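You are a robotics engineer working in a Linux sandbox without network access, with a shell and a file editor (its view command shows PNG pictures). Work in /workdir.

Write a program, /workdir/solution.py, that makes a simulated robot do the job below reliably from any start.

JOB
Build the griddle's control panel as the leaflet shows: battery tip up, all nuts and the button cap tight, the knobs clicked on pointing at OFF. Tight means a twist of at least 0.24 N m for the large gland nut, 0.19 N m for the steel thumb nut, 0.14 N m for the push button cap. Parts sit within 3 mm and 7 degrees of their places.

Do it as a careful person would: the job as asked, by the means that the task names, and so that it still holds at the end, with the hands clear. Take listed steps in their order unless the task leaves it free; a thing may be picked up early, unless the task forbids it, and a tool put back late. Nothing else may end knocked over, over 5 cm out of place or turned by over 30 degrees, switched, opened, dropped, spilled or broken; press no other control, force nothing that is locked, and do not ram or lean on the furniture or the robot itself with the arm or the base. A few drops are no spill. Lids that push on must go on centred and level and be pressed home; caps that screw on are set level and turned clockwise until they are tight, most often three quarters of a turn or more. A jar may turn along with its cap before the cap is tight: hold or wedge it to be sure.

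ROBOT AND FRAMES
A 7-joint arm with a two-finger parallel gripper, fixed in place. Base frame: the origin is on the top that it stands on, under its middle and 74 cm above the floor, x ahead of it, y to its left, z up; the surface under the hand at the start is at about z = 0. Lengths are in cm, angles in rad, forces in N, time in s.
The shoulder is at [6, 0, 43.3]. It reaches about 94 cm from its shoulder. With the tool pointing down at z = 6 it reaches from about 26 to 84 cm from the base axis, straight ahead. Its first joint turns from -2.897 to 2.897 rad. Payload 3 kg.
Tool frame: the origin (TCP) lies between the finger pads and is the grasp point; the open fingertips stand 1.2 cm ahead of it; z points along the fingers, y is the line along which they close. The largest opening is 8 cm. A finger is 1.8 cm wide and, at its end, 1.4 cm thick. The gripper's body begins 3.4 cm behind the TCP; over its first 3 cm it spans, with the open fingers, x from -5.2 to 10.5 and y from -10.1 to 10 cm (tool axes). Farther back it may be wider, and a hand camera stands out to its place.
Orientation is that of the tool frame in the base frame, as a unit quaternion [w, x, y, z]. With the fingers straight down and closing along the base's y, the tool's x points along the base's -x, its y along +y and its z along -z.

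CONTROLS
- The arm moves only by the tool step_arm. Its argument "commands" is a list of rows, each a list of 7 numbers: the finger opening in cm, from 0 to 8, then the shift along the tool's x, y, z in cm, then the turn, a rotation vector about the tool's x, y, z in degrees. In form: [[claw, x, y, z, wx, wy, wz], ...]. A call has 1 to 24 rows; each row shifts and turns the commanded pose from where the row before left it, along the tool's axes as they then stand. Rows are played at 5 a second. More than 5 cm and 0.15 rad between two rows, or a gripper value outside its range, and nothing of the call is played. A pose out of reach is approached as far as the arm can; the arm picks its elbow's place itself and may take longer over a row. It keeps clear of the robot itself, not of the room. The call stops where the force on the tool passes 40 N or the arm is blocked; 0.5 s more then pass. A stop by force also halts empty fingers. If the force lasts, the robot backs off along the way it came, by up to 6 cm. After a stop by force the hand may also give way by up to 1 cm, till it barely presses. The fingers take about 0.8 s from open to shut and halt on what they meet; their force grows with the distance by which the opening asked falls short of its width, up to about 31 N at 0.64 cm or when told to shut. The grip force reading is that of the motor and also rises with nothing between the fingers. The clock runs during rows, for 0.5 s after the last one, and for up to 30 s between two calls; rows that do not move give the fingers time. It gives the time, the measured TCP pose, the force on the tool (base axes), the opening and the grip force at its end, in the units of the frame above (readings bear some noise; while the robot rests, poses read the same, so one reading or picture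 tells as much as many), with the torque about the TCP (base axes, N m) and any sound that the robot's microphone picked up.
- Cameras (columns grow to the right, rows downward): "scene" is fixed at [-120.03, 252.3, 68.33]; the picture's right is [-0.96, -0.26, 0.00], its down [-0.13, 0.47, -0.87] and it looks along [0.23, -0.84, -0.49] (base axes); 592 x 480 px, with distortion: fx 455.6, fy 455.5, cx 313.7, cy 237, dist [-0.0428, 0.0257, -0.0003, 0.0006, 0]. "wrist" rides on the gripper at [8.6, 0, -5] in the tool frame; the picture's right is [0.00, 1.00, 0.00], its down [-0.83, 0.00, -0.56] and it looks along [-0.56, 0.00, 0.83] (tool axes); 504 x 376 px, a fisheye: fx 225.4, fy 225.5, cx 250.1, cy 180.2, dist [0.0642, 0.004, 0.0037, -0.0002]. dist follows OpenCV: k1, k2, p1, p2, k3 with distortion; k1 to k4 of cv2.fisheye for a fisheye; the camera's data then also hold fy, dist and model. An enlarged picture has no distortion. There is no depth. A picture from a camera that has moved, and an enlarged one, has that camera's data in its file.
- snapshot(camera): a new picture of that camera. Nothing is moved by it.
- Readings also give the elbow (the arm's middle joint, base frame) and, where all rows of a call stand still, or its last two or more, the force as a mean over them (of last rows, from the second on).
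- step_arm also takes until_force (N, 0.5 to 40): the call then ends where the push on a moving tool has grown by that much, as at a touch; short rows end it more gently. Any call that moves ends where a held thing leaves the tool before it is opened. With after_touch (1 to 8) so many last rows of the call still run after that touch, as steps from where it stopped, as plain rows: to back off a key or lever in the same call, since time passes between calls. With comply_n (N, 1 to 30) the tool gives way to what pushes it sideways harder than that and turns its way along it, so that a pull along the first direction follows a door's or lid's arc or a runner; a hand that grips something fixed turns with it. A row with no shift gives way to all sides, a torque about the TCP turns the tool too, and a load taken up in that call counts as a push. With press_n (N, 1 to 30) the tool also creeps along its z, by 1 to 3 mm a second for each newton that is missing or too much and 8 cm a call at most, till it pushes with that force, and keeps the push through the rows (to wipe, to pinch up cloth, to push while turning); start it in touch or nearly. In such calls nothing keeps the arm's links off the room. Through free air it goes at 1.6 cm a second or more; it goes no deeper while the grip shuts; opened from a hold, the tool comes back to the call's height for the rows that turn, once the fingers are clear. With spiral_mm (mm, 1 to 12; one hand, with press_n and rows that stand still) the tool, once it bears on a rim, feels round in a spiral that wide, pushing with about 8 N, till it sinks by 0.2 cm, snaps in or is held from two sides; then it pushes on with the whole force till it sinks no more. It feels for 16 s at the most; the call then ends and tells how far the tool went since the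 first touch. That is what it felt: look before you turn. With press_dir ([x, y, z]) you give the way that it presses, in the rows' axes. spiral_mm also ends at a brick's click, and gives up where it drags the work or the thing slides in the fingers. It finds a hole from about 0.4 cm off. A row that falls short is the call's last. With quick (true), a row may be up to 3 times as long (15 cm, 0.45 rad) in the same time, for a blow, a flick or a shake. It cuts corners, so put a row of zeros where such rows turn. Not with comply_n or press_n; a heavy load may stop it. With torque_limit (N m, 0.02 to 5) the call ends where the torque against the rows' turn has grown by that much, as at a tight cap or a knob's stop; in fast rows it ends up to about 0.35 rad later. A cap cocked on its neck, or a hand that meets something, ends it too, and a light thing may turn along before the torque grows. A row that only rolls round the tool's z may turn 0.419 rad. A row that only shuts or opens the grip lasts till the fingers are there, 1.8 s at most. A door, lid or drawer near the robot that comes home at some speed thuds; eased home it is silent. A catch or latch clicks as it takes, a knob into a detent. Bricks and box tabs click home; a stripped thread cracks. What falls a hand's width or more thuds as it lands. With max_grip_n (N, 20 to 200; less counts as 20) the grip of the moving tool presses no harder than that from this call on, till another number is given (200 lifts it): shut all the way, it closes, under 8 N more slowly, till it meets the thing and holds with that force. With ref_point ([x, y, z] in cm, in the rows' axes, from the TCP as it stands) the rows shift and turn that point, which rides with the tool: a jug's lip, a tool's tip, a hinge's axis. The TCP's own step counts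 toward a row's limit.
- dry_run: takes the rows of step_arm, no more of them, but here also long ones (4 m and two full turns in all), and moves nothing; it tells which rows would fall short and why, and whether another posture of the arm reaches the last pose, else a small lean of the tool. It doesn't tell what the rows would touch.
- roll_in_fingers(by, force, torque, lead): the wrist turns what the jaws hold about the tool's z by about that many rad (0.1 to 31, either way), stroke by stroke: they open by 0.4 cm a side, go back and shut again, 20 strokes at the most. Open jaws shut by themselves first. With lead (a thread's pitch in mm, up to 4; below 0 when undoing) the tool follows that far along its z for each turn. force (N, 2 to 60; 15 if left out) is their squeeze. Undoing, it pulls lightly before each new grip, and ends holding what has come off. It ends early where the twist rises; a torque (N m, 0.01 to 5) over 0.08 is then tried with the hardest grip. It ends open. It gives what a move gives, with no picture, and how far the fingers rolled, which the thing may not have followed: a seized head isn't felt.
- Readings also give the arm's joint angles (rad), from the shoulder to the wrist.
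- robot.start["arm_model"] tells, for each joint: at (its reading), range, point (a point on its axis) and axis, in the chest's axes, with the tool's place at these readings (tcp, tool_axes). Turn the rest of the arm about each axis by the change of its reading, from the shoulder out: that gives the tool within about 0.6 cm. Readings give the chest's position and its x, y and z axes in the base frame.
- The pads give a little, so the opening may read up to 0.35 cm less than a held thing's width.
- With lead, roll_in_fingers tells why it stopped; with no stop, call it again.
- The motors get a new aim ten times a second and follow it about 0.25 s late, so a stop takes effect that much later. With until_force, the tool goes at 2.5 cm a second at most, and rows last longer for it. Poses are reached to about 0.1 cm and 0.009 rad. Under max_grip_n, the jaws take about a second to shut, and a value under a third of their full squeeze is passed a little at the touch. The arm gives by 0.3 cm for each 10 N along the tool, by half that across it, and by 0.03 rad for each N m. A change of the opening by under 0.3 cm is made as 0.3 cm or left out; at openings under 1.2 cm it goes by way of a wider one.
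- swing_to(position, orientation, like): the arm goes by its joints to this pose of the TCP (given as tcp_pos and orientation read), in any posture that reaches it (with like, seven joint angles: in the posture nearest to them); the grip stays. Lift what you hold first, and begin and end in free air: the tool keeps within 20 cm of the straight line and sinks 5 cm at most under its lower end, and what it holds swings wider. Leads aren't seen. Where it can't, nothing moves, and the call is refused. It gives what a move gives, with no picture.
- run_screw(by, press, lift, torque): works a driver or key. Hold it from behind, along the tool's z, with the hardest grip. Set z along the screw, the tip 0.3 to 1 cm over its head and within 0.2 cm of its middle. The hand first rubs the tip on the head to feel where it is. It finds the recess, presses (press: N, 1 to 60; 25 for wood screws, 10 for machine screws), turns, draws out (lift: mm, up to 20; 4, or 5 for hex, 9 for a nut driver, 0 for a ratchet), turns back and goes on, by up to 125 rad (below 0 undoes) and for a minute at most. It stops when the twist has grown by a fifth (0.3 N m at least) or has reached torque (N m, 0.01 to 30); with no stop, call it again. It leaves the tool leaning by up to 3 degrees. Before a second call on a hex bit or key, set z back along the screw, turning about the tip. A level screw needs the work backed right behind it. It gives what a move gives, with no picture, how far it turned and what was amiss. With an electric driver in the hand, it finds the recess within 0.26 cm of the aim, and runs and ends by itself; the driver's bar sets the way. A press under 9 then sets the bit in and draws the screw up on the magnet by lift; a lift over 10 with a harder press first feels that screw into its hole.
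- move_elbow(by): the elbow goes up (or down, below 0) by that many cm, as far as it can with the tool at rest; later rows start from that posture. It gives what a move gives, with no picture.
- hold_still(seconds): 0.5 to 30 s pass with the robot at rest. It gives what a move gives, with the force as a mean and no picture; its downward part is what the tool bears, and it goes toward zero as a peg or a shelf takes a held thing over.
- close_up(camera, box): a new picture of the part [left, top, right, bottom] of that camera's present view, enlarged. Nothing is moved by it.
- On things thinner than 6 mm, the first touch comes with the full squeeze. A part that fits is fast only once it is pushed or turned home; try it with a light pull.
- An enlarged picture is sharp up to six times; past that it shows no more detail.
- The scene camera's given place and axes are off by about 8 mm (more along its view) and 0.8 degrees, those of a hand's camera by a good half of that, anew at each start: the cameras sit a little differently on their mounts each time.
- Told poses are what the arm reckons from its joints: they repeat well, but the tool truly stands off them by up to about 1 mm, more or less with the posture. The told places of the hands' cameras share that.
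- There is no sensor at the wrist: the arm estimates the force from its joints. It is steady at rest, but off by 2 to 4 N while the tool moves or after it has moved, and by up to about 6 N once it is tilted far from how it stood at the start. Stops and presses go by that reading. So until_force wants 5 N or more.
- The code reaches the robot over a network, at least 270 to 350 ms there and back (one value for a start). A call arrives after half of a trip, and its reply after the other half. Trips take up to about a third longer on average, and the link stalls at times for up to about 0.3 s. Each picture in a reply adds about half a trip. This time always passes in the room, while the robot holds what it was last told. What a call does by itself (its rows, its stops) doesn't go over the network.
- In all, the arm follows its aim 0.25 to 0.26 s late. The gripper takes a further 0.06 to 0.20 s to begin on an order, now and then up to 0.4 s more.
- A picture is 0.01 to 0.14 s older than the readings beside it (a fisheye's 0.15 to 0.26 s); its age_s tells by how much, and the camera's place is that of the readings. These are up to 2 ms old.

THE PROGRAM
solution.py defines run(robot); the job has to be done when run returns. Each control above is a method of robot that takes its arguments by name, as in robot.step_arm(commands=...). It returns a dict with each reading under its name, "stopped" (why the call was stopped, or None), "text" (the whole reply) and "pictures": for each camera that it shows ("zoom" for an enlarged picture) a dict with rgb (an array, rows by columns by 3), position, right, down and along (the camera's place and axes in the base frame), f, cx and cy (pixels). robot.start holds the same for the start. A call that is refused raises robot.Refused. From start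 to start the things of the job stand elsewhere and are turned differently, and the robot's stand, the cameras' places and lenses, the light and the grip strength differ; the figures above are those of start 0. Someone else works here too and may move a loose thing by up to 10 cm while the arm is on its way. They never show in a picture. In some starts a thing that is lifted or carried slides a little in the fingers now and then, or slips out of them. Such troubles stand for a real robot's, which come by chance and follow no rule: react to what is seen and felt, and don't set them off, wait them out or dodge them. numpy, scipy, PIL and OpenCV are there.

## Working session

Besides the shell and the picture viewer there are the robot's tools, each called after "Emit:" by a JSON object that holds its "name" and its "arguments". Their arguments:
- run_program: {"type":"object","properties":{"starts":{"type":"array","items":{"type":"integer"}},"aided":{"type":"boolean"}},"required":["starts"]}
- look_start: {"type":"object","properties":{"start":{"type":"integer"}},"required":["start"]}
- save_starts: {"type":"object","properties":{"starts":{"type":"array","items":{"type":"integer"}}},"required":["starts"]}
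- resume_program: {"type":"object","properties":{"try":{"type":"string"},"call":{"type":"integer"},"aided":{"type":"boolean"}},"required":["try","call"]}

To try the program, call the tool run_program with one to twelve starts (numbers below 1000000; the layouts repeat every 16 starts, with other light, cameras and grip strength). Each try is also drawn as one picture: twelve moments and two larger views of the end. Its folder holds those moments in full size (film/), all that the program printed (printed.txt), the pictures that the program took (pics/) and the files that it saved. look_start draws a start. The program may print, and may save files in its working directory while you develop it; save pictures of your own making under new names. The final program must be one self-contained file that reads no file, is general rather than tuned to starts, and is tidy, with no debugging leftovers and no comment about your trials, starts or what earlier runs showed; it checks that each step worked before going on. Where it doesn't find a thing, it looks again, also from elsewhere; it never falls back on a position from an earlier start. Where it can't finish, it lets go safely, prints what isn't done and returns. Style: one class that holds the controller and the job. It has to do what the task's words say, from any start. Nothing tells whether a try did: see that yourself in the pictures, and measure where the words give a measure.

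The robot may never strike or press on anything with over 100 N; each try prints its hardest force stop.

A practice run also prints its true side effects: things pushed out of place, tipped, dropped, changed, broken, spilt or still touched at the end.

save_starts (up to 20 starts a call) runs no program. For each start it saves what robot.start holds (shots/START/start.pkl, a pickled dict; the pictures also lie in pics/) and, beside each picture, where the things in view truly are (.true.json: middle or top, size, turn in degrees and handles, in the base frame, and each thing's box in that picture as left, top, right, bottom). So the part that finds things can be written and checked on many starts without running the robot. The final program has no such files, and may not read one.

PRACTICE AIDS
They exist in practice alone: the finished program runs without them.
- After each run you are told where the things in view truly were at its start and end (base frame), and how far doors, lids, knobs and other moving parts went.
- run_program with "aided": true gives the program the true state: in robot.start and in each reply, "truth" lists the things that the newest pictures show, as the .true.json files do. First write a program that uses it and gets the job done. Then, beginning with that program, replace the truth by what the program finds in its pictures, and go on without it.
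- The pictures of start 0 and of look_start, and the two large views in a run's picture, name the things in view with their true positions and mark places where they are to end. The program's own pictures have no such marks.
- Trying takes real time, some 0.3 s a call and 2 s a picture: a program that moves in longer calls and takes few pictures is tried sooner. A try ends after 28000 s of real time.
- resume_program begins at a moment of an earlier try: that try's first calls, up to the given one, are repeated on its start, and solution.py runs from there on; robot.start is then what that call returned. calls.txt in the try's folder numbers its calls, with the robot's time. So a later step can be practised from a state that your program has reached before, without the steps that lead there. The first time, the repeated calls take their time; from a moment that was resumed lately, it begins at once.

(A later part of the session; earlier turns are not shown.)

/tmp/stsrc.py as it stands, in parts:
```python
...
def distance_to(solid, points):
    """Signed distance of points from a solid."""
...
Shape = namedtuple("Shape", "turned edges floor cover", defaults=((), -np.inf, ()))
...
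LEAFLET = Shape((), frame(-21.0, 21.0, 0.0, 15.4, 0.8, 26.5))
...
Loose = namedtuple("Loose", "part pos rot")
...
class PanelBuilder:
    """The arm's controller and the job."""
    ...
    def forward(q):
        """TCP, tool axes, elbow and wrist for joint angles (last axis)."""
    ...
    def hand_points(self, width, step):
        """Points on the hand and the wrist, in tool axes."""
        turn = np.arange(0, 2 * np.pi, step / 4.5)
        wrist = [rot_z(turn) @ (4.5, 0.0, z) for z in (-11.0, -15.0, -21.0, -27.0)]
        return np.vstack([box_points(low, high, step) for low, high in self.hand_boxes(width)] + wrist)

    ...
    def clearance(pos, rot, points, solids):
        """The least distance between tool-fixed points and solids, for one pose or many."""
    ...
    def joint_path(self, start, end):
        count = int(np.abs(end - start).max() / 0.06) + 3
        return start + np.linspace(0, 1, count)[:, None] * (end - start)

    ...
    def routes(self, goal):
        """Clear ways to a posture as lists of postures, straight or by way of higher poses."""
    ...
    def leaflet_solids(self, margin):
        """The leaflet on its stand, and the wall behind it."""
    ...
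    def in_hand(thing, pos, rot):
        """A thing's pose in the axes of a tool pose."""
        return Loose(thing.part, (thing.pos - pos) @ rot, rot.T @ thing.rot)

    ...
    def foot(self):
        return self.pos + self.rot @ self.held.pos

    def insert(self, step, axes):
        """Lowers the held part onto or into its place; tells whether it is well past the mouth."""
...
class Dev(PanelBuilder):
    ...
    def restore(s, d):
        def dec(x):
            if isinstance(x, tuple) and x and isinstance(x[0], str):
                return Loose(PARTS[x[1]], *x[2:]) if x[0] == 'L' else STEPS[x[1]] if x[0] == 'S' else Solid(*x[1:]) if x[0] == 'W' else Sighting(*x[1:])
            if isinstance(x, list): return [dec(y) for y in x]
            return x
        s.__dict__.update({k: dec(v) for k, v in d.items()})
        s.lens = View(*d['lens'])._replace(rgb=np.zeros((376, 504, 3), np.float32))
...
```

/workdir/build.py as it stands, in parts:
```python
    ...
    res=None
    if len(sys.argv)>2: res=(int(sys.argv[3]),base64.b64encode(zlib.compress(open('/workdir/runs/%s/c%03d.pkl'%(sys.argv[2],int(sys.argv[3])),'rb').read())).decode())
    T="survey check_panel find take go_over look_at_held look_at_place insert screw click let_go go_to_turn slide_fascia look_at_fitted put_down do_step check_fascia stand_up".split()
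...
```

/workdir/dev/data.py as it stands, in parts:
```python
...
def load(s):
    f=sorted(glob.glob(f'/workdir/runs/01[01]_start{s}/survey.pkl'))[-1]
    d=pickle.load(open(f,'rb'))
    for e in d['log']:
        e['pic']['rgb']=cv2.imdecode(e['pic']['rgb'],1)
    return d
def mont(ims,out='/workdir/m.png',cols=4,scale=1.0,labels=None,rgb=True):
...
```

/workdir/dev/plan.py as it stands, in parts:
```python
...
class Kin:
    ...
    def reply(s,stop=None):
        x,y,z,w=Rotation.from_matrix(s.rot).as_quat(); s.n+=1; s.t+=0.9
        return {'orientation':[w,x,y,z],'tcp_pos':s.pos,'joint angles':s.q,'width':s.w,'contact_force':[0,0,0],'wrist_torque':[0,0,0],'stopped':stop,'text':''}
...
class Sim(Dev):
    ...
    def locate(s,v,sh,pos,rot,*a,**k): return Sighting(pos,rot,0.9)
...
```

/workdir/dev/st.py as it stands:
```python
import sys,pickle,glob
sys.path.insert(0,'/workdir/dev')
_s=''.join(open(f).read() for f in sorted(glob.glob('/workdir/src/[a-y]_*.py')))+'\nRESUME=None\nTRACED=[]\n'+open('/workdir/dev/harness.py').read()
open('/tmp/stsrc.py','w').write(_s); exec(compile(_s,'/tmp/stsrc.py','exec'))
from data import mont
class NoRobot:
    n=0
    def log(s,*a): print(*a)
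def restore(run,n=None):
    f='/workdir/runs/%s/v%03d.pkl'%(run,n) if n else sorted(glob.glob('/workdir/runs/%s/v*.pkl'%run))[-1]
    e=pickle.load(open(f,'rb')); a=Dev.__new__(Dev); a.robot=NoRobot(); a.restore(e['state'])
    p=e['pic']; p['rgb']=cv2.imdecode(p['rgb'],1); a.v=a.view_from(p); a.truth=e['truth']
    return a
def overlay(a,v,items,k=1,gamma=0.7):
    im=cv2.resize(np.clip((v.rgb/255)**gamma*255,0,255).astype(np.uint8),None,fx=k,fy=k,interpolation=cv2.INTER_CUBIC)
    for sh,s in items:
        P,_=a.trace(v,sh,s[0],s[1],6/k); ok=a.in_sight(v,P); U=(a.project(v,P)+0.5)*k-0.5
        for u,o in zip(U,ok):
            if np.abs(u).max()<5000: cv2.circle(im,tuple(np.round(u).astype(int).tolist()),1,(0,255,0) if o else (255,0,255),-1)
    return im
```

```bash
cd /workdir; cat > t.py <<'E'
import sys; sys.path.insert(0,'dev')
from plan import *
run='019_start3'
ims=[];lab=[]
for n in (82,96,105,107,117,177,323,379):
    a=restore(run,n); v=a.v
    ims.append(overlay(a,v,[(LEAFLET,a.leaflet)])); lab.append(str(n))
mont(ims,cols=4,labels=lab)
E
python t.py; grep -n -i leaflet runs/019_start3/printed.txt; ls runs/019_start3/film runs/019_start3/pics | head -30; grep -n "STOP" runs/019_start3/log.txt | grep -v "as much as\|torque" | head; sed -n '/CHECKPOINT 135/,/CHECKPOINT 175/p' runs/019_start3/log.txt | cut -c1-170 | head -50
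```

```text
runs/019_start3/film:
00_0s.png
01_34s.png
02_69s.png
03_97s.png
04_123s.png
05_156s.png
06_213s.png
07_276s.png
08_347s.png
09_435s.png
10_567s.png
11_682s.png

runs/019_start3/pics:
000_scene.json
000_scene.png
000_wrist.json
000_wrist.png
003_wrist.json
003_wrist.png
006_wrist.json
006_wrist.png
008_wrist.json
008_wrist.png
011_wrist.json
011_wrist.png
014_zoom.json
014_zoom.png
016_zoom.json
CHECKPOINT 135 down
> screw ('thumb nut', -13.5)
  #136 t294 step torqu=0.3 22r c0.0 [0.32 0.47 0.05 165d] > 40.75 6.68 10.31 F -3 4 3.0 Tz -0.15 w2.18  
> let_go
  #137 t295 step 1r c3.3 [0.00 0.00 0.00 0d] > 40.83 6.62 10.30 F -1 1 2.6 Tz -0.15 w3.29  
  #138 t296 step 1r c3.3 [-0.32 0.00 -0.84 0d] > 40.80 6.62 11.29 F -1 1 3.1 Tz -0.11 w3.29  
< let_go None cpu 0.0 
> go_to_turn ('thumb nut', -13.5) 
  #139 swing 40.9 6.7 11.9
  #140 short row 13 (row 13: joint 7 at its end (1 is at the shoulder); short by 1.8 cm and 0.716 rad; another posture of the arm reaches the last pose)
  #141 swing 40.9 6.7 11.9
  #142 short row 13 (row 13: joint 7 at its end (1 is at the shoulder); short by 0.5 cm and 0.209 rad; another posture of the arm reaches the last pose)
  #143 swing 40.9 6.7 11.9
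  #144 short row 13 (row 13: joint 7 at its end (1 is at the shoulder); short by 3.0 cm and 1.204 rad; another posture of the arm reaches the last pose)
  #145 swing 40.9 6.8 11.9
< go_to_turn 4.799655442984406 cpu 1.5 
> look_at_fitted ('thumb nut', -13.5)
     locate station v147 s0.81 41.11 6.88 -0.56 d 0.18 0.13 -0.56 yaw -0.0 tilt 0.0
< look_at_fitted  cpu 0.2 
  #148 t311 step until=7.0 5r c3.3 [0.21 -0.00 2.31 0d] > 41.07 6.84 9.53 F -1 1 3.4 Tz 0.06 w3.29  
  #149 t312 step 1r c0.0 [0.00 0.00 0.00 0d] > 41.08 6.85 9.55 F -1 1 3.9 Tz 0.04 w2.29  
  #150 t317 step torqu=0.25 16r c0.0 [0.00 0.00 0.11 275d] > 40.92 6.94 9.47 F -6 2 4.9 Tz 0.06 w2.29  
   STROKE 4.80 of 4.80, total 7.88
  #151 t318 step 1r c3.3 [0.00 0.00 0.00 0d] > 40.91 6.94 9.47 F -1 -0 1.9 Tz 0.06 w3.40  
  #152 t322 step 12r c3.3 [0.00 0.00 0.00 -275d] > 41.10 6.84 9.42 F 0 0 3.0 Tz -0.01 w3.40  
  #153 t323 step 1r c3.3 [0.03 -0.03 -0.06 1d] > 41.10 6.85 9.53 F 1 1 2.1 Tz -0.03 w3.40  
  #154 t324 step 1r c0.0 [0.00 0.00 0.00 0d] > 41.09 6.86 9.52 F 0 1 2.7 Tz -0.05 w2.22  
  #155 t329 step torqu=0.25 16r c0.0 [0.00 0.00 0.11 275d] > 40.92 6.91 9.46 F -8 3 8.8 Tz 0.05 w2.18  
   STROKE 4.81 of 4.80, total 12.69
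  #156 t330 step 1r c3.3 [0.00 0.00 0.00 0d] > 40.92 6.91 9.45 F -1 -1 3.7 Tz 0.02 w3.29  
  #157 t334 step 12r c3.3 [0.00 0.00 0.00 -275d] > 41.12 6.91 9.35 F 0 1 2.1 Tz -0.14 w3.29  
  #158 t335 step 1r c3.3 [-0.03 0.03 -0.01 0d] > 41.07 6.86 9.33 F -3 1 3.2 Tz -0.13 w3.29  
  #159 t336 step 1r c0.0 [0.00 0.00 0.00 0d] > 41.07 6.86 9.33 F -2 0 3.6 Tz -0.14 w2.26  
  #160 t338 step torqu=0.25 16r c0.0 [0.00 0.00 0.11 275d] > 41.04 6.69 9.33 F -2 2 3.3 Tz -0.10 w2.26 STOP in row 7: the torque grew by the amount asked; the commanded p
   STROKE 1.54 of 4.80, total 14.23
< screw True cpu 1.9 
  #161 t340 step 1r c0.0 [0.00 0.00 0.00 5d] > 41.03 6.69 9.33 F -3 0 2.1 Tz -0.08 w2.26  
  #162 t340 step 1r c0.0 [0.00 0.00 0.00 5d] > 41.02 6.69 9.33 F -1 0 4.9 Tz 0.01 w2.26  
  #163 t342 step 1r c0.0 [0.00 0.00 0.00 5d] > 41.01 6.68 9.33 F -2 -0 3.2 Tz 0.04 w2.26  
  #164 t343 step 1r c0.0 [0.00 0.00 0.00 5d] > 41.00 6.68 9.32 F 0 0 3.2 Tz 0.02 w2.26  
  #165 t344 step 1r c0.0 [0.00 0.00 0.00 5d] > 40.99 6.68 9.32 F -1 -2 2.8 Tz -0.04 w2.26  
  #166 t345 step 1r c0.0 [0.00 0.00 0.00 5d] > 40.96 6.69 9.31 F -1 0 3.1 Tz -0.01 w2.26  
  #167 t346 step 1r c0.0 [0.00 0.00 0.00 5d] > 40.95 6.69 9.31 F -2 -1 3.1 Tz 0.01 w2.26  
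  #168 t347 step 1r c0.0 [0.00 0.00 0.00 5d] > 40.94 6.69 9.31 F -5 1 5.9 Tz 0.04 w2.26  
  #169 t348 step 1r c0.0 [0.00 0.00 0.00 5d] > 40.93 6.70 9.31 F -4 1 5.7 Tz -0.05 w2.26  
  #170 t349 step 1r c0.0 [0.00 0.00 0.00 5d] > 40.93 6.70 9.30 F -3 -1 3.1 Tz -0.01 w2.26  
  #171 t350 step 1r c0.0 [0.00 0.00 0.00 5d] > 40.92 6.71 9.30 F -3 1 3.7 Tz -0.03 w2.26  
  #172 t351 step 1r c0.0 [0.00 0.00 0.00 5d] > 40.91 6.71 9.29 F -4 0 4.1 Tz 0.02 w2.26  
  #173 t352 step 1r c3.3 [0.00 0.00 0.00 0d] > 40.91 6.70 9.29 F 0 0 3.0 Tz 0.00 w3.37  
  #174 t354 step 1r c3.3 [-0.01 0.01 -1.68 0d] > 40.98 6.70 10.96 F 0 -0 2.8 Tz -0.06 w3.37  
```

View /workdir/m.png

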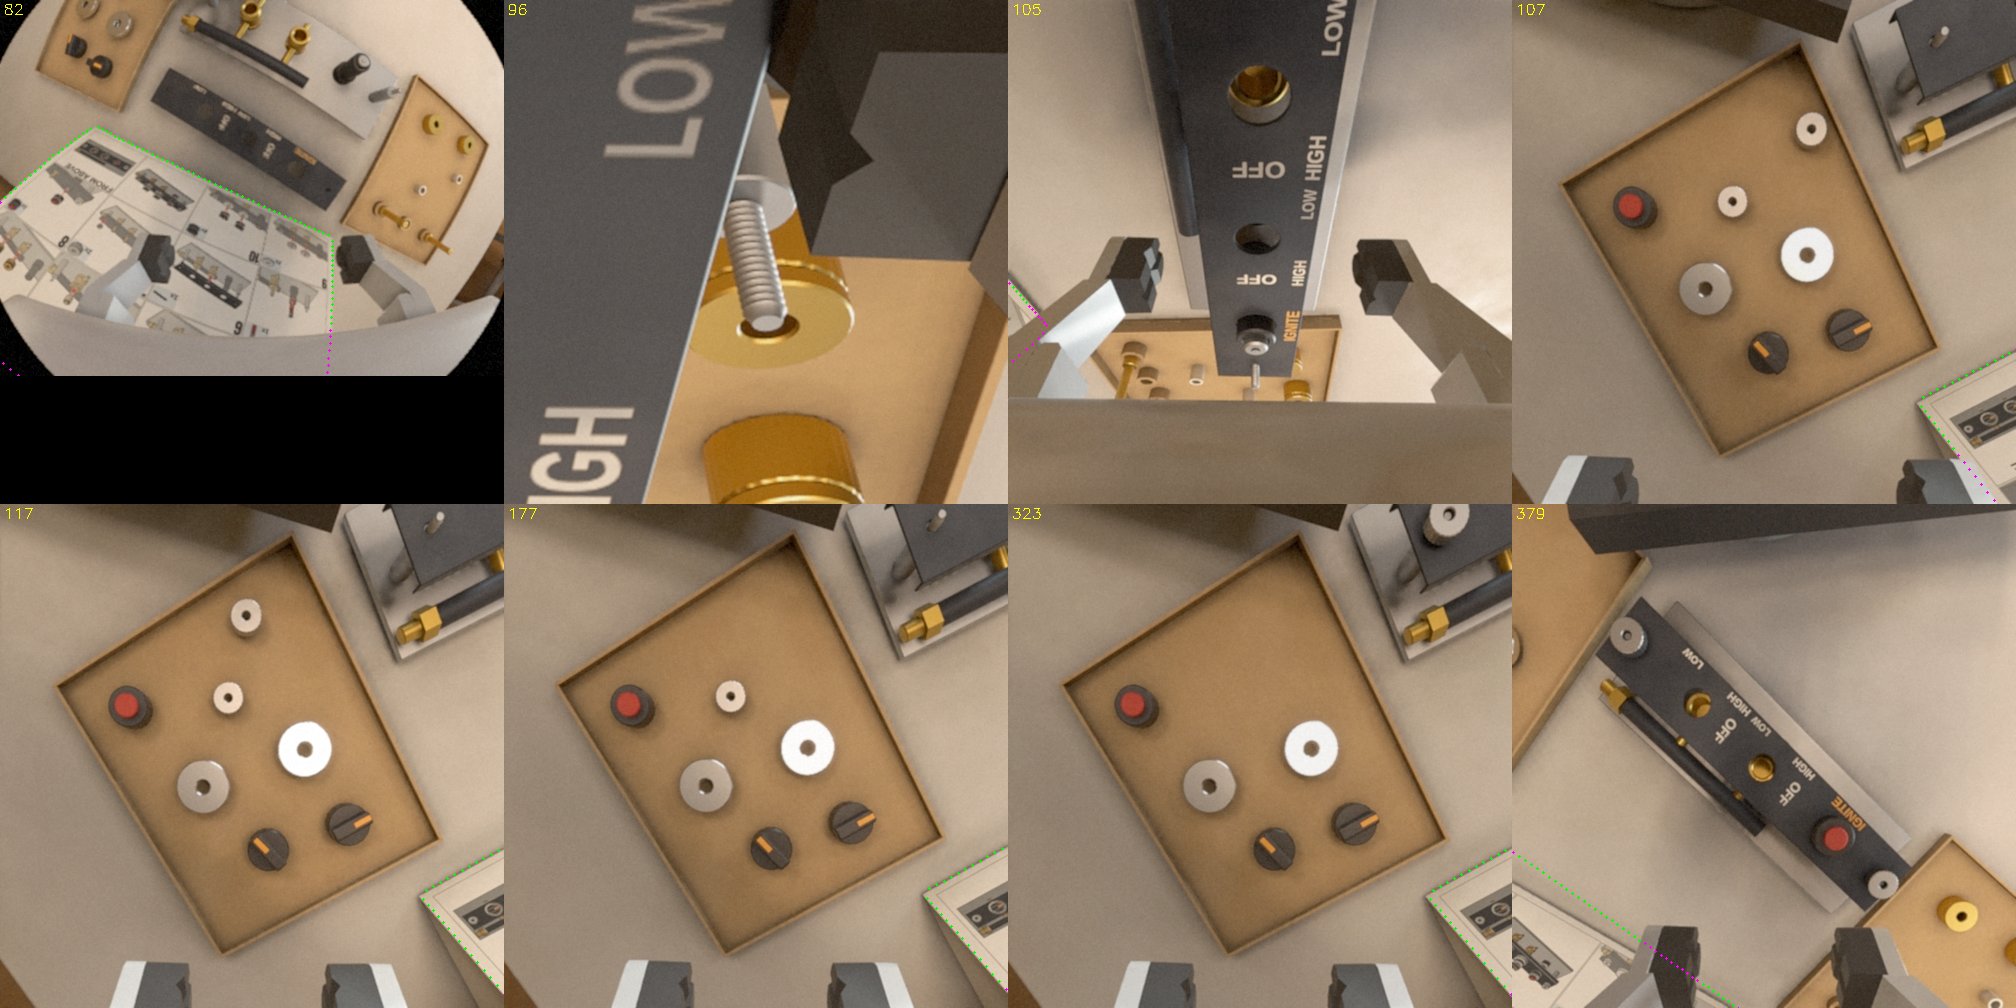

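```bash
cd /workdir; cat > t.py <<'E'
import sys; sys.path.insert(0,'dev')
from plan import *
run='019_start3'
def rep(a,q0,q1,tag):
    pos,rot,el,wr=a.forward(a.joint_path(q0,q1)); ls=a.leaflet_solids(0.0)
    c=a.clearance(pos,rot,a.hand_points(a.width,1.0),ls); k=c.argmin()
    print(tag,q0.round(1),'->',q1.round(1),'hand %.1f at'%c.min(),pos[k].round(1),'wrist %.1f'%min(distance_to(s,wr).min() for s in ls),'end',pos[-1].round(1))
class S2(Sim):
    def swing(s,goal,depth=0):
        if not depth: rep(s,s.joints,goal,'swing')
        return super().swing(goal,depth)
def mk(n,c=False):
    a=S2.__new__(S2)
    a.restore(pickle.load(open('runs/%s/c%03d.pkl'%(run,n),'rb')) if c else pickle.load(open('runs/%s/v%03d.pkl'%(run,n),'rb'))['state'])
    a.robot=Kin(a); a.robot.w=a.width; a.reply=a.robot.reply(); return a
seq=[120,130,147,177,180,187,197,323,326,337,349,379]
for n0,n1 in zip(seq,seq[1:]):
    a=mk(n0); b=mk(n1); a.held=b.held; a.width=b.width
    if a.pos[2]<11: print('low'); 
    print('==',n0,n1)
    try:
        way=next(a.routes(b.joints))
        for q0,q1 in zip([a.joints]+way,way): rep(a,q0,q1,'  ')
    except StopIteration: print('none')
E
python t.py; grep -n "swing\|REFUSED\|short" runs/019_start3/log.txt | sed -n '/#125/,$p' | cut -c1-90
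```

```text
== 120 130
   [-1.2  0.6 -0.3  2.5 -2.7 -0.5 -0.4] -> [-0.8  0.3 -0.3  2.8 -1.9 -0.2 -1.3] hand 3.0 at [ 10.3 -20.1  11.2] wrist 28.5 end [ 28.3 -19.5  15.1]
   [-0.8  0.3 -0.3  2.8 -1.9 -0.2 -1.3] -> [-0.3  0.1 -0.1  2.8 -0.9  0.3 -2.2] hand 3.0 at [ 28.3 -19.5  15.1] wrist 28.4 end [ 39.1 -11.4  16.1]
   [-0.3  0.1 -0.1  2.8 -0.9  0.3 -2.2] -> [ 0.2  0.3  0.   2.6 -0.   0.6 -3.1] hand 3.0 at [ 39.1 -11.4  16.1] wrist 31.7 end [41.1  6.8 14.1]
== 130 147
   [ 0.2  0.3  0.   2.6 -0.   0.6 -3.1] -> [-0.1  0.3  0.2  2.7 -0.8  0.1 -2.9] hand 3.0 at [41.1  6.8 14.1] wrist 35.3 end [40.9  6.8 11.9]
== 147 177
   [-0.1  0.3  0.2  2.7 -0.8  0.1 -2.9] -> [-1.2 -0.1 -0.1  2.6 -0.   1.1  0. ] hand 3.0 at [40.9  6.8 11.9] wrist 23.0 end [ 15.4 -34.   28.1]
== 177 180
   [-1.2 -0.1 -0.1  2.6 -0.   1.1  0. ] -> [-1.5  0.4 -0.2  2.7 -2.4 -0.1 -0. ] hand 3.0 at [ 15.4 -34.   28.1] wrist 25.7 end [ 10.6 -23.7  11.2]
== 180 187
   [-1.5  0.4 -0.2  2.7 -2.4 -0.1 -0. ] -> [-0.7  0.2 -0.2  2.9 -2.6 -0.1 -0.8] hand 3.0 at [ 10.6 -23.7  11.2] wrist 31.4 end [ 20.7 -11.2  14. ]
== 187 197
   [-0.7  0.2 -0.2  2.9 -2.6 -0.1 -0.8] -> [-0.9  0.3 -0.   2.8 -2.7 -0.  -1.4] hand 3.0 at [ 20.7 -11.2  14. ] wrist 30.6 end [ 20.8 -11.3  11.9]
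== 197 323
   [-0.9  0.3 -0.   2.8 -2.7 -0.  -1.4] -> [-1.3 -0.1 -0.   2.6 -0.   1.1  0. ] hand 3.0 at [ 20.8 -11.3  11.9] wrist 25.2 end [ 15.4 -34.1  28. ]
== 323 326
   [-1.3 -0.1 -0.   2.6 -0.   1.1  0. ] -> [-1.7  0.4  0.3  2.6  2.4 -0.1  0. ] hand 3.0 at [ 15.4 -34.1  28. ] wrist 25.5 end [  3.1 -26.4  11.2]
== 326 337
   [-1.7  0.4  0.3  2.6  2.4 -0.1  0. ] -> [-0.7  0.5 -0.1  2.5 -0.1 -0.2  0.6] hand -0.3 at [ 36.5 -40.2  15.2] wrist 21.6 end [ 44.1 -34.6  15.6]
   [-0.7  0.5 -0.1  2.5 -0.1 -0.2  0.6] -> [ 0.4  0.4 -0.4  2.5 -2.6 -0.3  1.1] hand -0.3 at [ 45.2 -33.4  15.6] wrist 21.6 end [36.7  3.  13.9]
== 337 349
   [ 0.4  0.4 -0.4  2.5 -2.6 -0.3  1.1] -> [ 0.4  0.5 -0.5  2.5 -2.2 -0.3 -2.5] hand 3.0 at [36.7  3.  13.9] wrist 28.0 end [36.6  3.  12.1]
== 349 379
   [ 0.4  0.5 -0.5  2.5 -2.2 -0.3 -2.5] -> [-0.1 -0.2 -0.   2.7 -0.   1.   0. ] hand 3.0 at [36.6  3.  12.1] wrist 28.0 end [36.9 -2.7 26.1]
228:  #125 swing 32.5 -24.0 15.7
229:   REFUSED swing_to  it found no way there; nothing moved
230:  #126 swing 40.8 -20.9 16.1
231:  #127 swing 44.7 -13.7 16.4
232:  #128 swing 41.1 6.9 14.1
254:  #139 swing 40.9 6.7 11.9
255:  #140 short row 13 (row 13: joint 7 at its end (1 is at the shoulder); short by 1.8 c
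256:  #141 swing 40.9 6.7 11.9
257:  #142 short row 13 (row 13: joint 7 at its end (1 is at the shoulder); short by 0.5 c
258:  #143 swing 40.9 6.7 11.9
259:  #144 short row 13 (row 13: joint 7 at its end (1 is at the shoulder); short by 3.0 c
260:  #145 swing 40.9 6.8 11.9
301:  #176 swing 15.3 -34.0 28.1
306:  #178 swing 10.6 -23.6 11.2
314:  #185 swing 20.6 -11.1 14.0
335:  #195 swing 20.8 -11.2 11.9
475:  #310 t560 step 1r c0.0 [0.00 0.00 0.00 5d] > 20.70 -11.18 8.20 F -2 0 1.9 Tz 0.18 w2
476:  #311 t561 step 1r c0.0 [0.00 0.00 0.00 5d] > 20.70 -11.18 8.20 F -3 0 2.0 Tz 0.13 w2
477:  #312 t562 step 1r c0.0 [0.00 0.00 0.00 5d] > 20.70 -11.18 8.20 F -2 0 2.0 Tz 0.15 w2
478:  #313 t563 step 1r c0.0 [0.00 0.00 0.00 5d] > 20.70 -11.18 8.20 F -2 0 1.9 Tz 0.16 w2
479:  #314 t564 step 1r c0.0 [0.00 0.00 0.00 5d] > 20.70 -11.18 8.20 F -2 0 1.9 Tz 0.18 w2
480:  #315 t565 step 1r c0.0 [0.00 0.00 0.00 5d] > 20.70 -11.18 8.20 F -3 0 1.9 Tz 0.13 w2
481:  #316 t566 step 1r c0.0 [0.00 0.00 0.00 5d] > 20.70 -11.18 8.20 F -2 0 3.5 Tz 0.20 w2
482:  #317 t567 step 1r c0.0 [0.00 0.00 0.00 5d] > 20.70 -11.18 8.20 F -2 0 2.0 Tz 0.16 w2
484:  #319 t569 step 2r c3.3 [-0.01 0.02 -2.78 0d] > 20.64 -11.15 8.39 F 0 -0 3.7 Tz 0.11 
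490:  #321 swing 12.1 -31.7 21.2
491:  #322 swing 15.4 -34.1 28.0
496:  #324 swing 3.1 -26.4 11.2
504:   REFUSED swing_to  it found no way there; nothing moved
505:  #331 swing 14.8 -42.1 13.8
506:  #332 swing 44.3 -34.5 16.0
507:   REFUSED swing_to  it found no way there; nothing moved
508:  #333 swing 51.5 -5.2 15.5
509:   REFUSED swing_to  it found no way there; nothing moved
510:  #334 swing 43.8 3.6 17.7
511:  #335 swing 36.7 3.0 13.9
532:  #345 swing 36.7 2.9 12.1
533:  #346 short row 13 (row 13: joint 2, 7 at its end (1 is at the shoulder); short by 2.
534:  #347 swing 36.7 2.9 12.1
575:  #378 swing 36.9 -2.7 26.1
```

```bash
cd /workdir; for r in runs/019_start* runs/016_start*; do echo == $r; grep -A2 -E "^> (look_at_held|look_at_place|look_at_fitted)" $r/log.txt | grep -E "^> look_at_(place|fitted)|locate|fit " | sed -E 's/^ +//; s/locate //; s/ yaw.*tilt/ t/; s/> look_at_//' | awk '/^(place|fitted)/{printf "| %s ", $1; next} {printf "%s %s [%s %s %s] %s%s ", $1, $3, $8,$9,$10,$11,$12} /NEVER/{}' | sed 's/\([A-Z_]\{3,\} s\)/\n\1/g'; echo; done | cut -c1-200 | head -80
```

```text
== runs/019_start1

SPINDLE s0.76 [-0.10 -0.03 -0.04] t0.1 | place station s0.73 [-0.11 -0.04 0.00] t0.0 | fitted station s0.87 [0.00 -0.02 -0.07] t0.0 
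SPINDLE s0.73 [-0.02 0.03 -0.05] t0.4 | place station s0.70 [0.04 -0.01 -0.00] t0.0 | fitted station s0.88 [-0.02 0.00 -0.03] t0.0 
FASCIA s0.51 [-0.06 0.04 -0.07] t0.8 fit v87 [d -0.00 0.01] 0.00t | place station s0.03 [-0.71 0.10 -0.00] t0.0 | fitted 
FASCIA s0.70 [0.04 0.05 0.05] t0.2 
BEZEL s0.68 [0.10 -0.04 0.06] t0.6 | place station s0.89 [-0.03 -0.01 -0.00] t0.0 | fitted station s0.53 [-0.00 -0.02 0.15] t0.0 
BEZEL s0.69 [0.02 -0.10 0.06] t0.5 | place station s0.86 [0.07 0.02 0.00] t0.0 | fitted station s0.58 [-0.01 0.03 0.29] t0.0 
KNOB s0.63 [-0.01 -0.12 0.08] t0.0 fit v150 [d 0.00 -0.00] 0.00t | place station s0.45 [-0.08 0.01 -0.00] t0.0 | fitted station s0.67 [0.01 0.03 0.52] t0.0 
KNOB s0.61 [-0.02 0.06 0.13] t0.3 fit v177 [d -0.00 -0.00] -0.00t | place station s0.48 [0.04 -0.01 -0.00] t0.0 | fitted station s0.71 [-0.01 0.02 0.51] t0.0 
== runs/019_start3

BATTERY s0.79 [0.06 -0.05 0.09] t0.7 | place station s0.81 [-0.11 -0.01 -0.00] t0.0 | fitted station s0.70 [-0.00 -0.09 0.06] t0.0 
FASCIA s0.44 [-0.05 -0.12 -0.02] t0.4 fit v94 [d 0.00 0.01] 0.02t | place station s0.35 [0.15 0.33 0.00] t0.0 station s0.16 [0.87 0.40 0.00] t0.0 | fitted 
FASCIA s0.77 [-0.00 -0.02 0.07] t0.4 
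THUMB_NUT s0.62 [0.04 -0.07 0.07] t1.0 | place station s0.72 [-0.04 0.01 0.00] t0.0 | fitted station s0.81 [0.18 0.13 -0.56] t0.0 | fitted station s0.77 [-0.03 -0.12 0.66] t0.0 
THUMB_NUT s0.65 [0.13 -0.16 0.10] t0.3 | place station s0.75 [0.05 -0.08 0.00] t0.0 | fitted station s0.40 [0.01 0.03 -0.12] t0.0 | fitted station s0.58 [0.00 -0.06 0.13] t0.0 
CAP s0.68 [-0.00 -0.07 0.05] t0.5 | place station s0.71 [-0.03 0.02 0.00] t0.0 | fitted station s0.75 [0.01 0.08 -0.03] t0.0 | fitted station s0.71 [-0.05 -0.02 0.35] t0.0 
== runs/019_start5

SPINDLE s0.70 [0.06 -0.00 0.01] t0.5 | place station s0.73 [-0.02 0.08 0.00] t0.0 | fitted station s0.85 [0.01 0.06 -0.04] t0.0 
SPINDLE s0.75 [0.07 0.10 -0.04] t0.1 | place station s0.74 [-0.01 0.01 0.00] t0.0 | fitted station s0.85 [-0.04 0.02 -0.03] t0.0 
FASCIA s0.53 [0.08 0.00 -0.14] t0.2 fit v103 [d -0.02 -0.01] 0.02t | place station s0.02 [0.84 -0.59 -0.00] t0.0 | fitted 
FASCIA s0.75 [-0.02 -0.05 0.02] t0.1 
BEZEL s0.67 [0.16 -0.05 0.09] t0.2 | place station s0.87 [0.00 -0.01 0.00] t0.0 | fitted station s0.69 [0.08 -0.03 0.34] t0.0 
BEZEL s0.72 [0.10 -0.11 0.07] t0.4 | place station s0.89 [-0.05 -0.01 0.00] t0.0 | fitted station s0.74 [0.02 -0.08 0.30] t0.0 
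KNOB s0.54 [0.05 0.09 0.13] t0.2 fit v167 [d -0.00 0.00] 0.00t | place station s0.49 [0.08 -0.02 -0.00] t0.0 | fitted station s0.60 [0.02 0.02 0.46] t0.0 
KNOB s0.60 [-0.01 -0.01 0.07] t0.1 fit v196 [d 0.00 -0.00] -0.00t | place station s0.07 [0.68 -0.32 0.00] t0.0 | fitted station s0.03 [0.01 -0.01 0.77] t0.0 
== runs/019_start9

BATTERY s0.73 [0.07 0.04 -0.05] t0.5 | place station s0.78 [0.07 -0.04 -0.00] t0.0 | fitted station s0.79 [-0.08 -0.05 -0.00] t0.0 
FASCIA s0.44 [0.12 -0.02 -0.05] t0.1 fit v77 [d 0.01 0.00] 0.00t | place station s0.08 [0.74 0.33 0.00] t0.0 | fitted 
FASCIA s0.77 [0.02 0.00 -0.00] t0.2 
THUMB_NUT s0.59 [-0.05 -0.15 0.08] t0.3 | place station s0.77 [-0.00 0.01 0.00] t0.0 | fitted station s0.80 [0.10 0.09 0.01] t0.0 | fitted station s0.82 [0.08 0.11 0.24] t0.0 
THUMB_NUT s0.62 [-0.14 -0.13 -0.22] t0.4 | place station s0.35 [0.61 0.24 0.00] t0.0 | fitted station s0.05 [-0.02 0.01 -0.44] t0.0 | fitted station s0.03 [0.00 0.01 0.18] t0.0 
CAP s0.73 [0.06 -0.06 -0.04] t0.2 | place station s0.62 [-0.60 -0.26 -0.00] t0.0 | fitted station s0.58 [-0.06 0.01 -0.04] t0.0 | fitted station s0.75 [0.03 0.01 0.25] t0.0 
== runs/016_start0

SPINDLE s0.72 [0.09 -0.02 0.07] t0.4 | place station s0.69 [0.05 0.05 -0.00] t0.0 
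== runs/016_start1

BATTERY s0.77 [0.04 0.07 -0.00] t0.1 | place station s0.83 [-0.06 -0.01 -0.00] t0.0 
== runs/016_start11

SPINDLE s0.73 [0.07 0.09 0.06] t0.2 | place station s0.71 [0.07 0.03 -0.00] t0.0 
SPINDLE s0.77 [0.03 0.17 -0.02] t0.2 | place station s0.74 [-0.04 0.01 -0.00] t0.0 
== runs/016_start14

BATTERY s0.80 [0.09 -0.06 -0.02] t0.5 | place station s0.82 [-0.12 -0.13 -0.00] t0.0 
== runs/016_start5

SPINDLE s0.72 [0.08 -0.06 -0.05] t0.3 | place station s0.72 [0.03 0.03 -0.00] t0.0 
SPINDLE s0.70 [0.05 0.04 -0.03] t0.4 | place station s0.69 [-0.03 -0.01 -0.00] t0.0 
== runs/016_start9

BATTERY s0.66 [0.12 -0.02 -0.06] t0.7 | place station s0.80 [0.04 -0.08 -0.00] t0.0 
```

```bash
cd /workdir; cat > t.py <<'E'
import sys; sys.path.insert(0,'dev')
from plan import *
ims=[];lab=[]
for run,n in (('019_start9',109),('019_start3',187),('019_start3',130),('019_start1',109),('019_start5',126),('019_start1',150)):
    a=restore(run,n); v=a.v
    F=[f for f in pickle.load(open('runs/%s/fits.pkl'%run,'rb')) if f[0]==n]
    f=F[-1]; h=a.in_hand(Loose(None,f[3],f[4]),a.pos,a.rot)
    print(run,n,f[1],'before',a.held.pos,'after',h.pos,'w',a.width)
    ims.append(overlay(a,v,[(Shape(*f[2]),(f[3],f[4]))],k=1.3)); lab.append(str(n))
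mont(ims,cols=3,labels=lab)
E
python t.py
```

```text
019_start9 109 THUMB_NUT before [-0.04  0.02  2.24] after [ 0.1  -0.05  2.16] w 2.23
019_start3 187 THUMB_NUT before [-0.    0.01  2.32] after [0.19 0.06 2.22] w 2.22
019_start3 130 THUMB_NUT before [0.71 0.   2.37] after [0.71 0.08 2.29] w 2.18
019_start1 109 BEZEL before [ 0.   -0.01  2.01] after [0.03 0.09 1.95] w 4.13
019_start5 126 BEZEL before [0.03 0.03 2.09] after [ 0.2  -0.01  2.  ] w 4.28
019_start1 150 POINTER before [-0.02 -0.03  1.65] after [0.06 0.06 1.57] w 3.43
```

View /workdir/m.png

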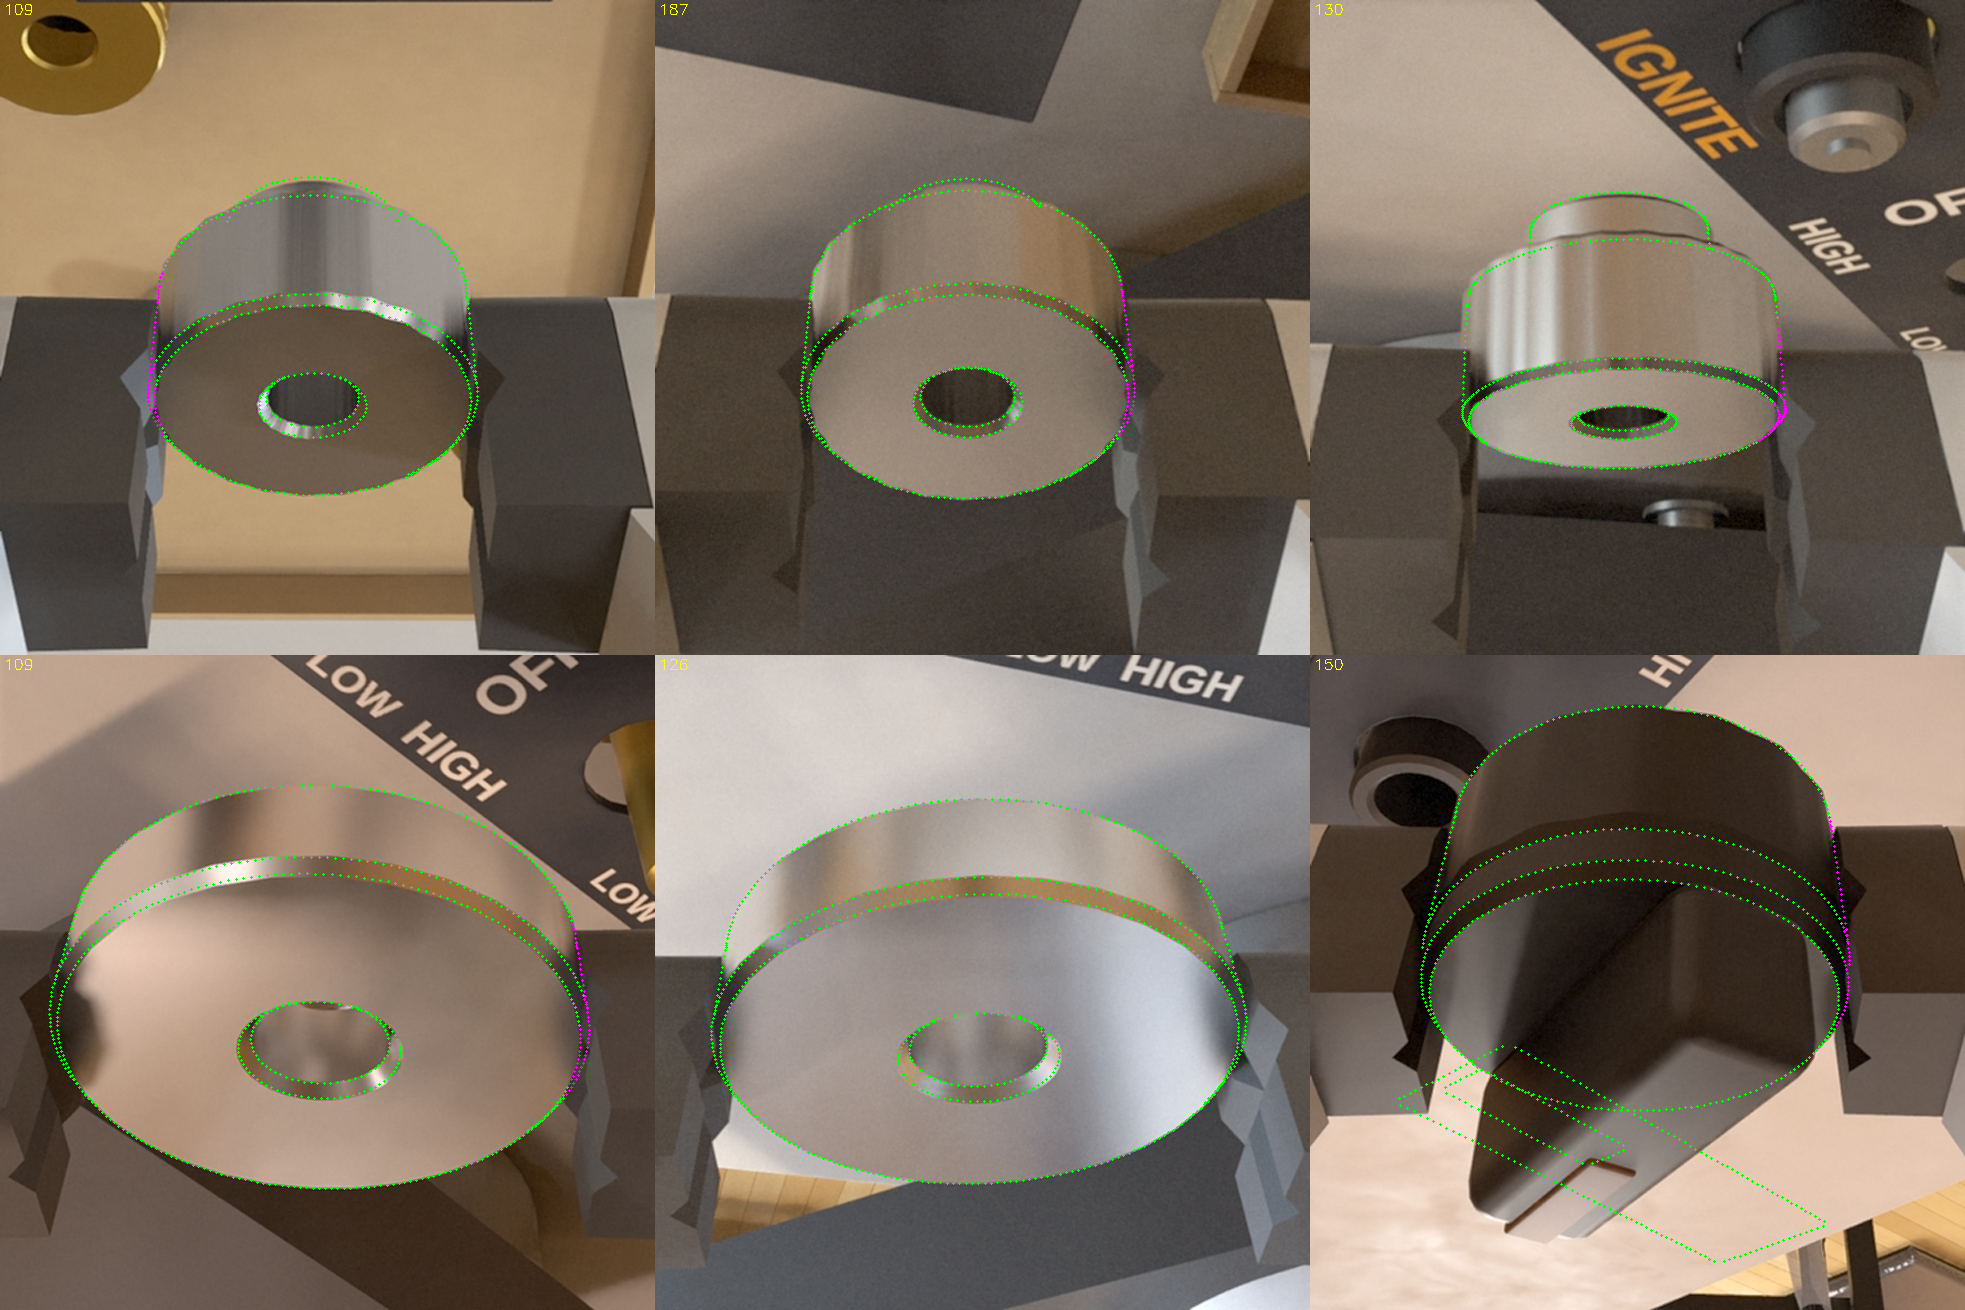

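```bash
cd /workdir; cat > t.py <<'E'
import sys; sys.path.insert(0,'dev')
from plan import *
import collections
R=collections.defaultdict(list)
for d in sorted(glob.glob('runs/01[3-9]_start*')):
    run=d[5:]
    try: F=pickle.load(open(d+'/fits.pkl','rb'))
    except: continue
    for n in sorted({f[0] for f in F if f[0]}):
        try: st=pickle.load(open(d+'/v%03d.pkl'%n,'rb'))['state']
        except: continue
        if not st.get('held'): continue
        f=[f for f in F if f[0]==n][0]
        if f[1] in('station','FASCIA'): continue
        try: a=restore(run,n)
        except Exception as e: continue
        part=a.held.part; foot,axes=a.foot(),a.rot@a.held.rot
        seen=a.locate.__func__(a,a.v,part.shape,foot,axes,(0.2,0.2,0.6),(0.3,0.3,0.3,0.02,0.02,0)) if 0 else PanelBuilder.locate(a,a.v,part.shape,foot,axes,(0.2,0.2,0.6),(0.3,0.3,0.3,0.02,0.02,0)) if 0 else None
        h=a.in_hand(Loose(None,f[3],f[4]),a.pos,a.rot)
        R[part.name].append((run,(h.pos-a.held.pos).round(2),round(f[5],2),a.mount_error[:3].round(2)))
for k,v in R.items():
    print(k,np.mean([x[1] for x in v],0).round(2),np.std([x[1] for x in v],0).round(2))
    for x in v: print('   ',*x)
E
python t.py
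```

```text
gland nut [-0.04  0.04 -0.08] [0.04 0.04 0.  ]
    014_start1 [-0.08  0.   -0.08] 0.69 [0.55 0.44 0.59]
    014_start1 [ 0.01  0.07 -0.09] 0.68 [0.55 0.44 0.59]
valve spindle [0.   0.01 0.01] [0.06 0.08 0.04]
    016_start0 [ 0.04  0.08 -0.07] 0.72 [-0.15  0.27 -0.26]
    016_start11 [ 0.09 -0.07 -0.06] 0.73 [-0.15 -0.03  0.07]
    016_start11 [0.09 0.14 0.02] 0.77 [-0.15 -0.03  0.07]
    016_start5 [-0.01  0.1   0.05] 0.72 [-0.39 -0.16  1.14]
    016_start5 [ 0.03 -0.05  0.03] 0.7 [-0.39 -0.16  1.14]
    019_start1 [-0.08  0.07  0.04] 0.76 [0.54 0.39 0.58]
    019_start1 [-0.03 -0.02  0.05] 0.73 [0.54 0.39 0.58]
    019_start5 [-0.02 -0.06 -0.01] 0.7 [-0.4  -0.16  1.16]
    019_start5 [-0.1  -0.07  0.04] 0.75 [-0.4  -0.16  1.16]
battery [-0.02 -0.02  0.01] [0.08 0.05 0.05]
    016_start1 [-0.04 -0.07  0.  ] 0.77 [0.53 0.46 0.59]
    016_start14 [0.1  0.05 0.03] 0.8 [ 0.04 -0.36  0.05]
    016_start9 [-0.12 -0.05  0.06] 0.66 [-0.05 -0.15 -0.57]
    019_start3 [ 0.06 -0.05 -0.09] 0.79 [-0.29  0.57 -0.3 ]
    019_start9 [-0.08  0.02  0.05] 0.73 [-0.05 -0.11 -0.58]
bezel [ 0.09  0.03 -0.07] [0.07 0.07 0.01]
    019_start1 [ 0.03  0.1  -0.06] 0.68 [0.54 0.39 0.58]
    019_start1 [ 0.01  0.1  -0.06] 0.69 [0.54 0.39 0.58]
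    019_start5 [ 0.17 -0.04 -0.09] 0.67 [-0.4  -0.16  1.16]
    019_start5 [ 0.14 -0.04 -0.07] 0.72 [-0.4  -0.16  1.16]
knob [ 0.06  0.03 -0.1 ] [0.03 0.04 0.03]
    019_start1 [ 0.07  0.09 -0.08] 0.63 [0.54 0.39 0.58]
    019_start1 [ 0.06 -0.01 -0.13] 0.61 [0.54 0.39 0.58]
    019_start5 [ 0.09  0.05 -0.13] 0.54 [-0.4  -0.16  1.16]
    019_start5 [ 0.02 -0.   -0.07] 0.6 [-0.4  -0.16  1.16]
thumb nut [0.08 0.   0.01] [0.09 0.06 0.16]
    019_start3 [ 0.    0.07 -0.08] 0.62 [-0.29  0.57 -0.3 ]
    019_start3 [ 0.2   0.06 -0.1 ] 0.65 [-0.29  0.57 -0.3 ]
    019_start9 [ 0.14 -0.07 -0.08] 0.59 [-0.05 -0.11 -0.58]
    019_start9 [-0.01 -0.04  0.29] 0.62 [-0.05 -0.11 -0.58]
button cap [ 0.04 -0.04 -0.01] [0.04 0.04 0.04]
    019_start3 [ 0.07 -0.   -0.05] 0.68 [-0.29  0.57 -0.3 ]
    019_start9 [ 0.   -0.09  0.04] 0.73 [-0.05 -0.11 -0.58]
```

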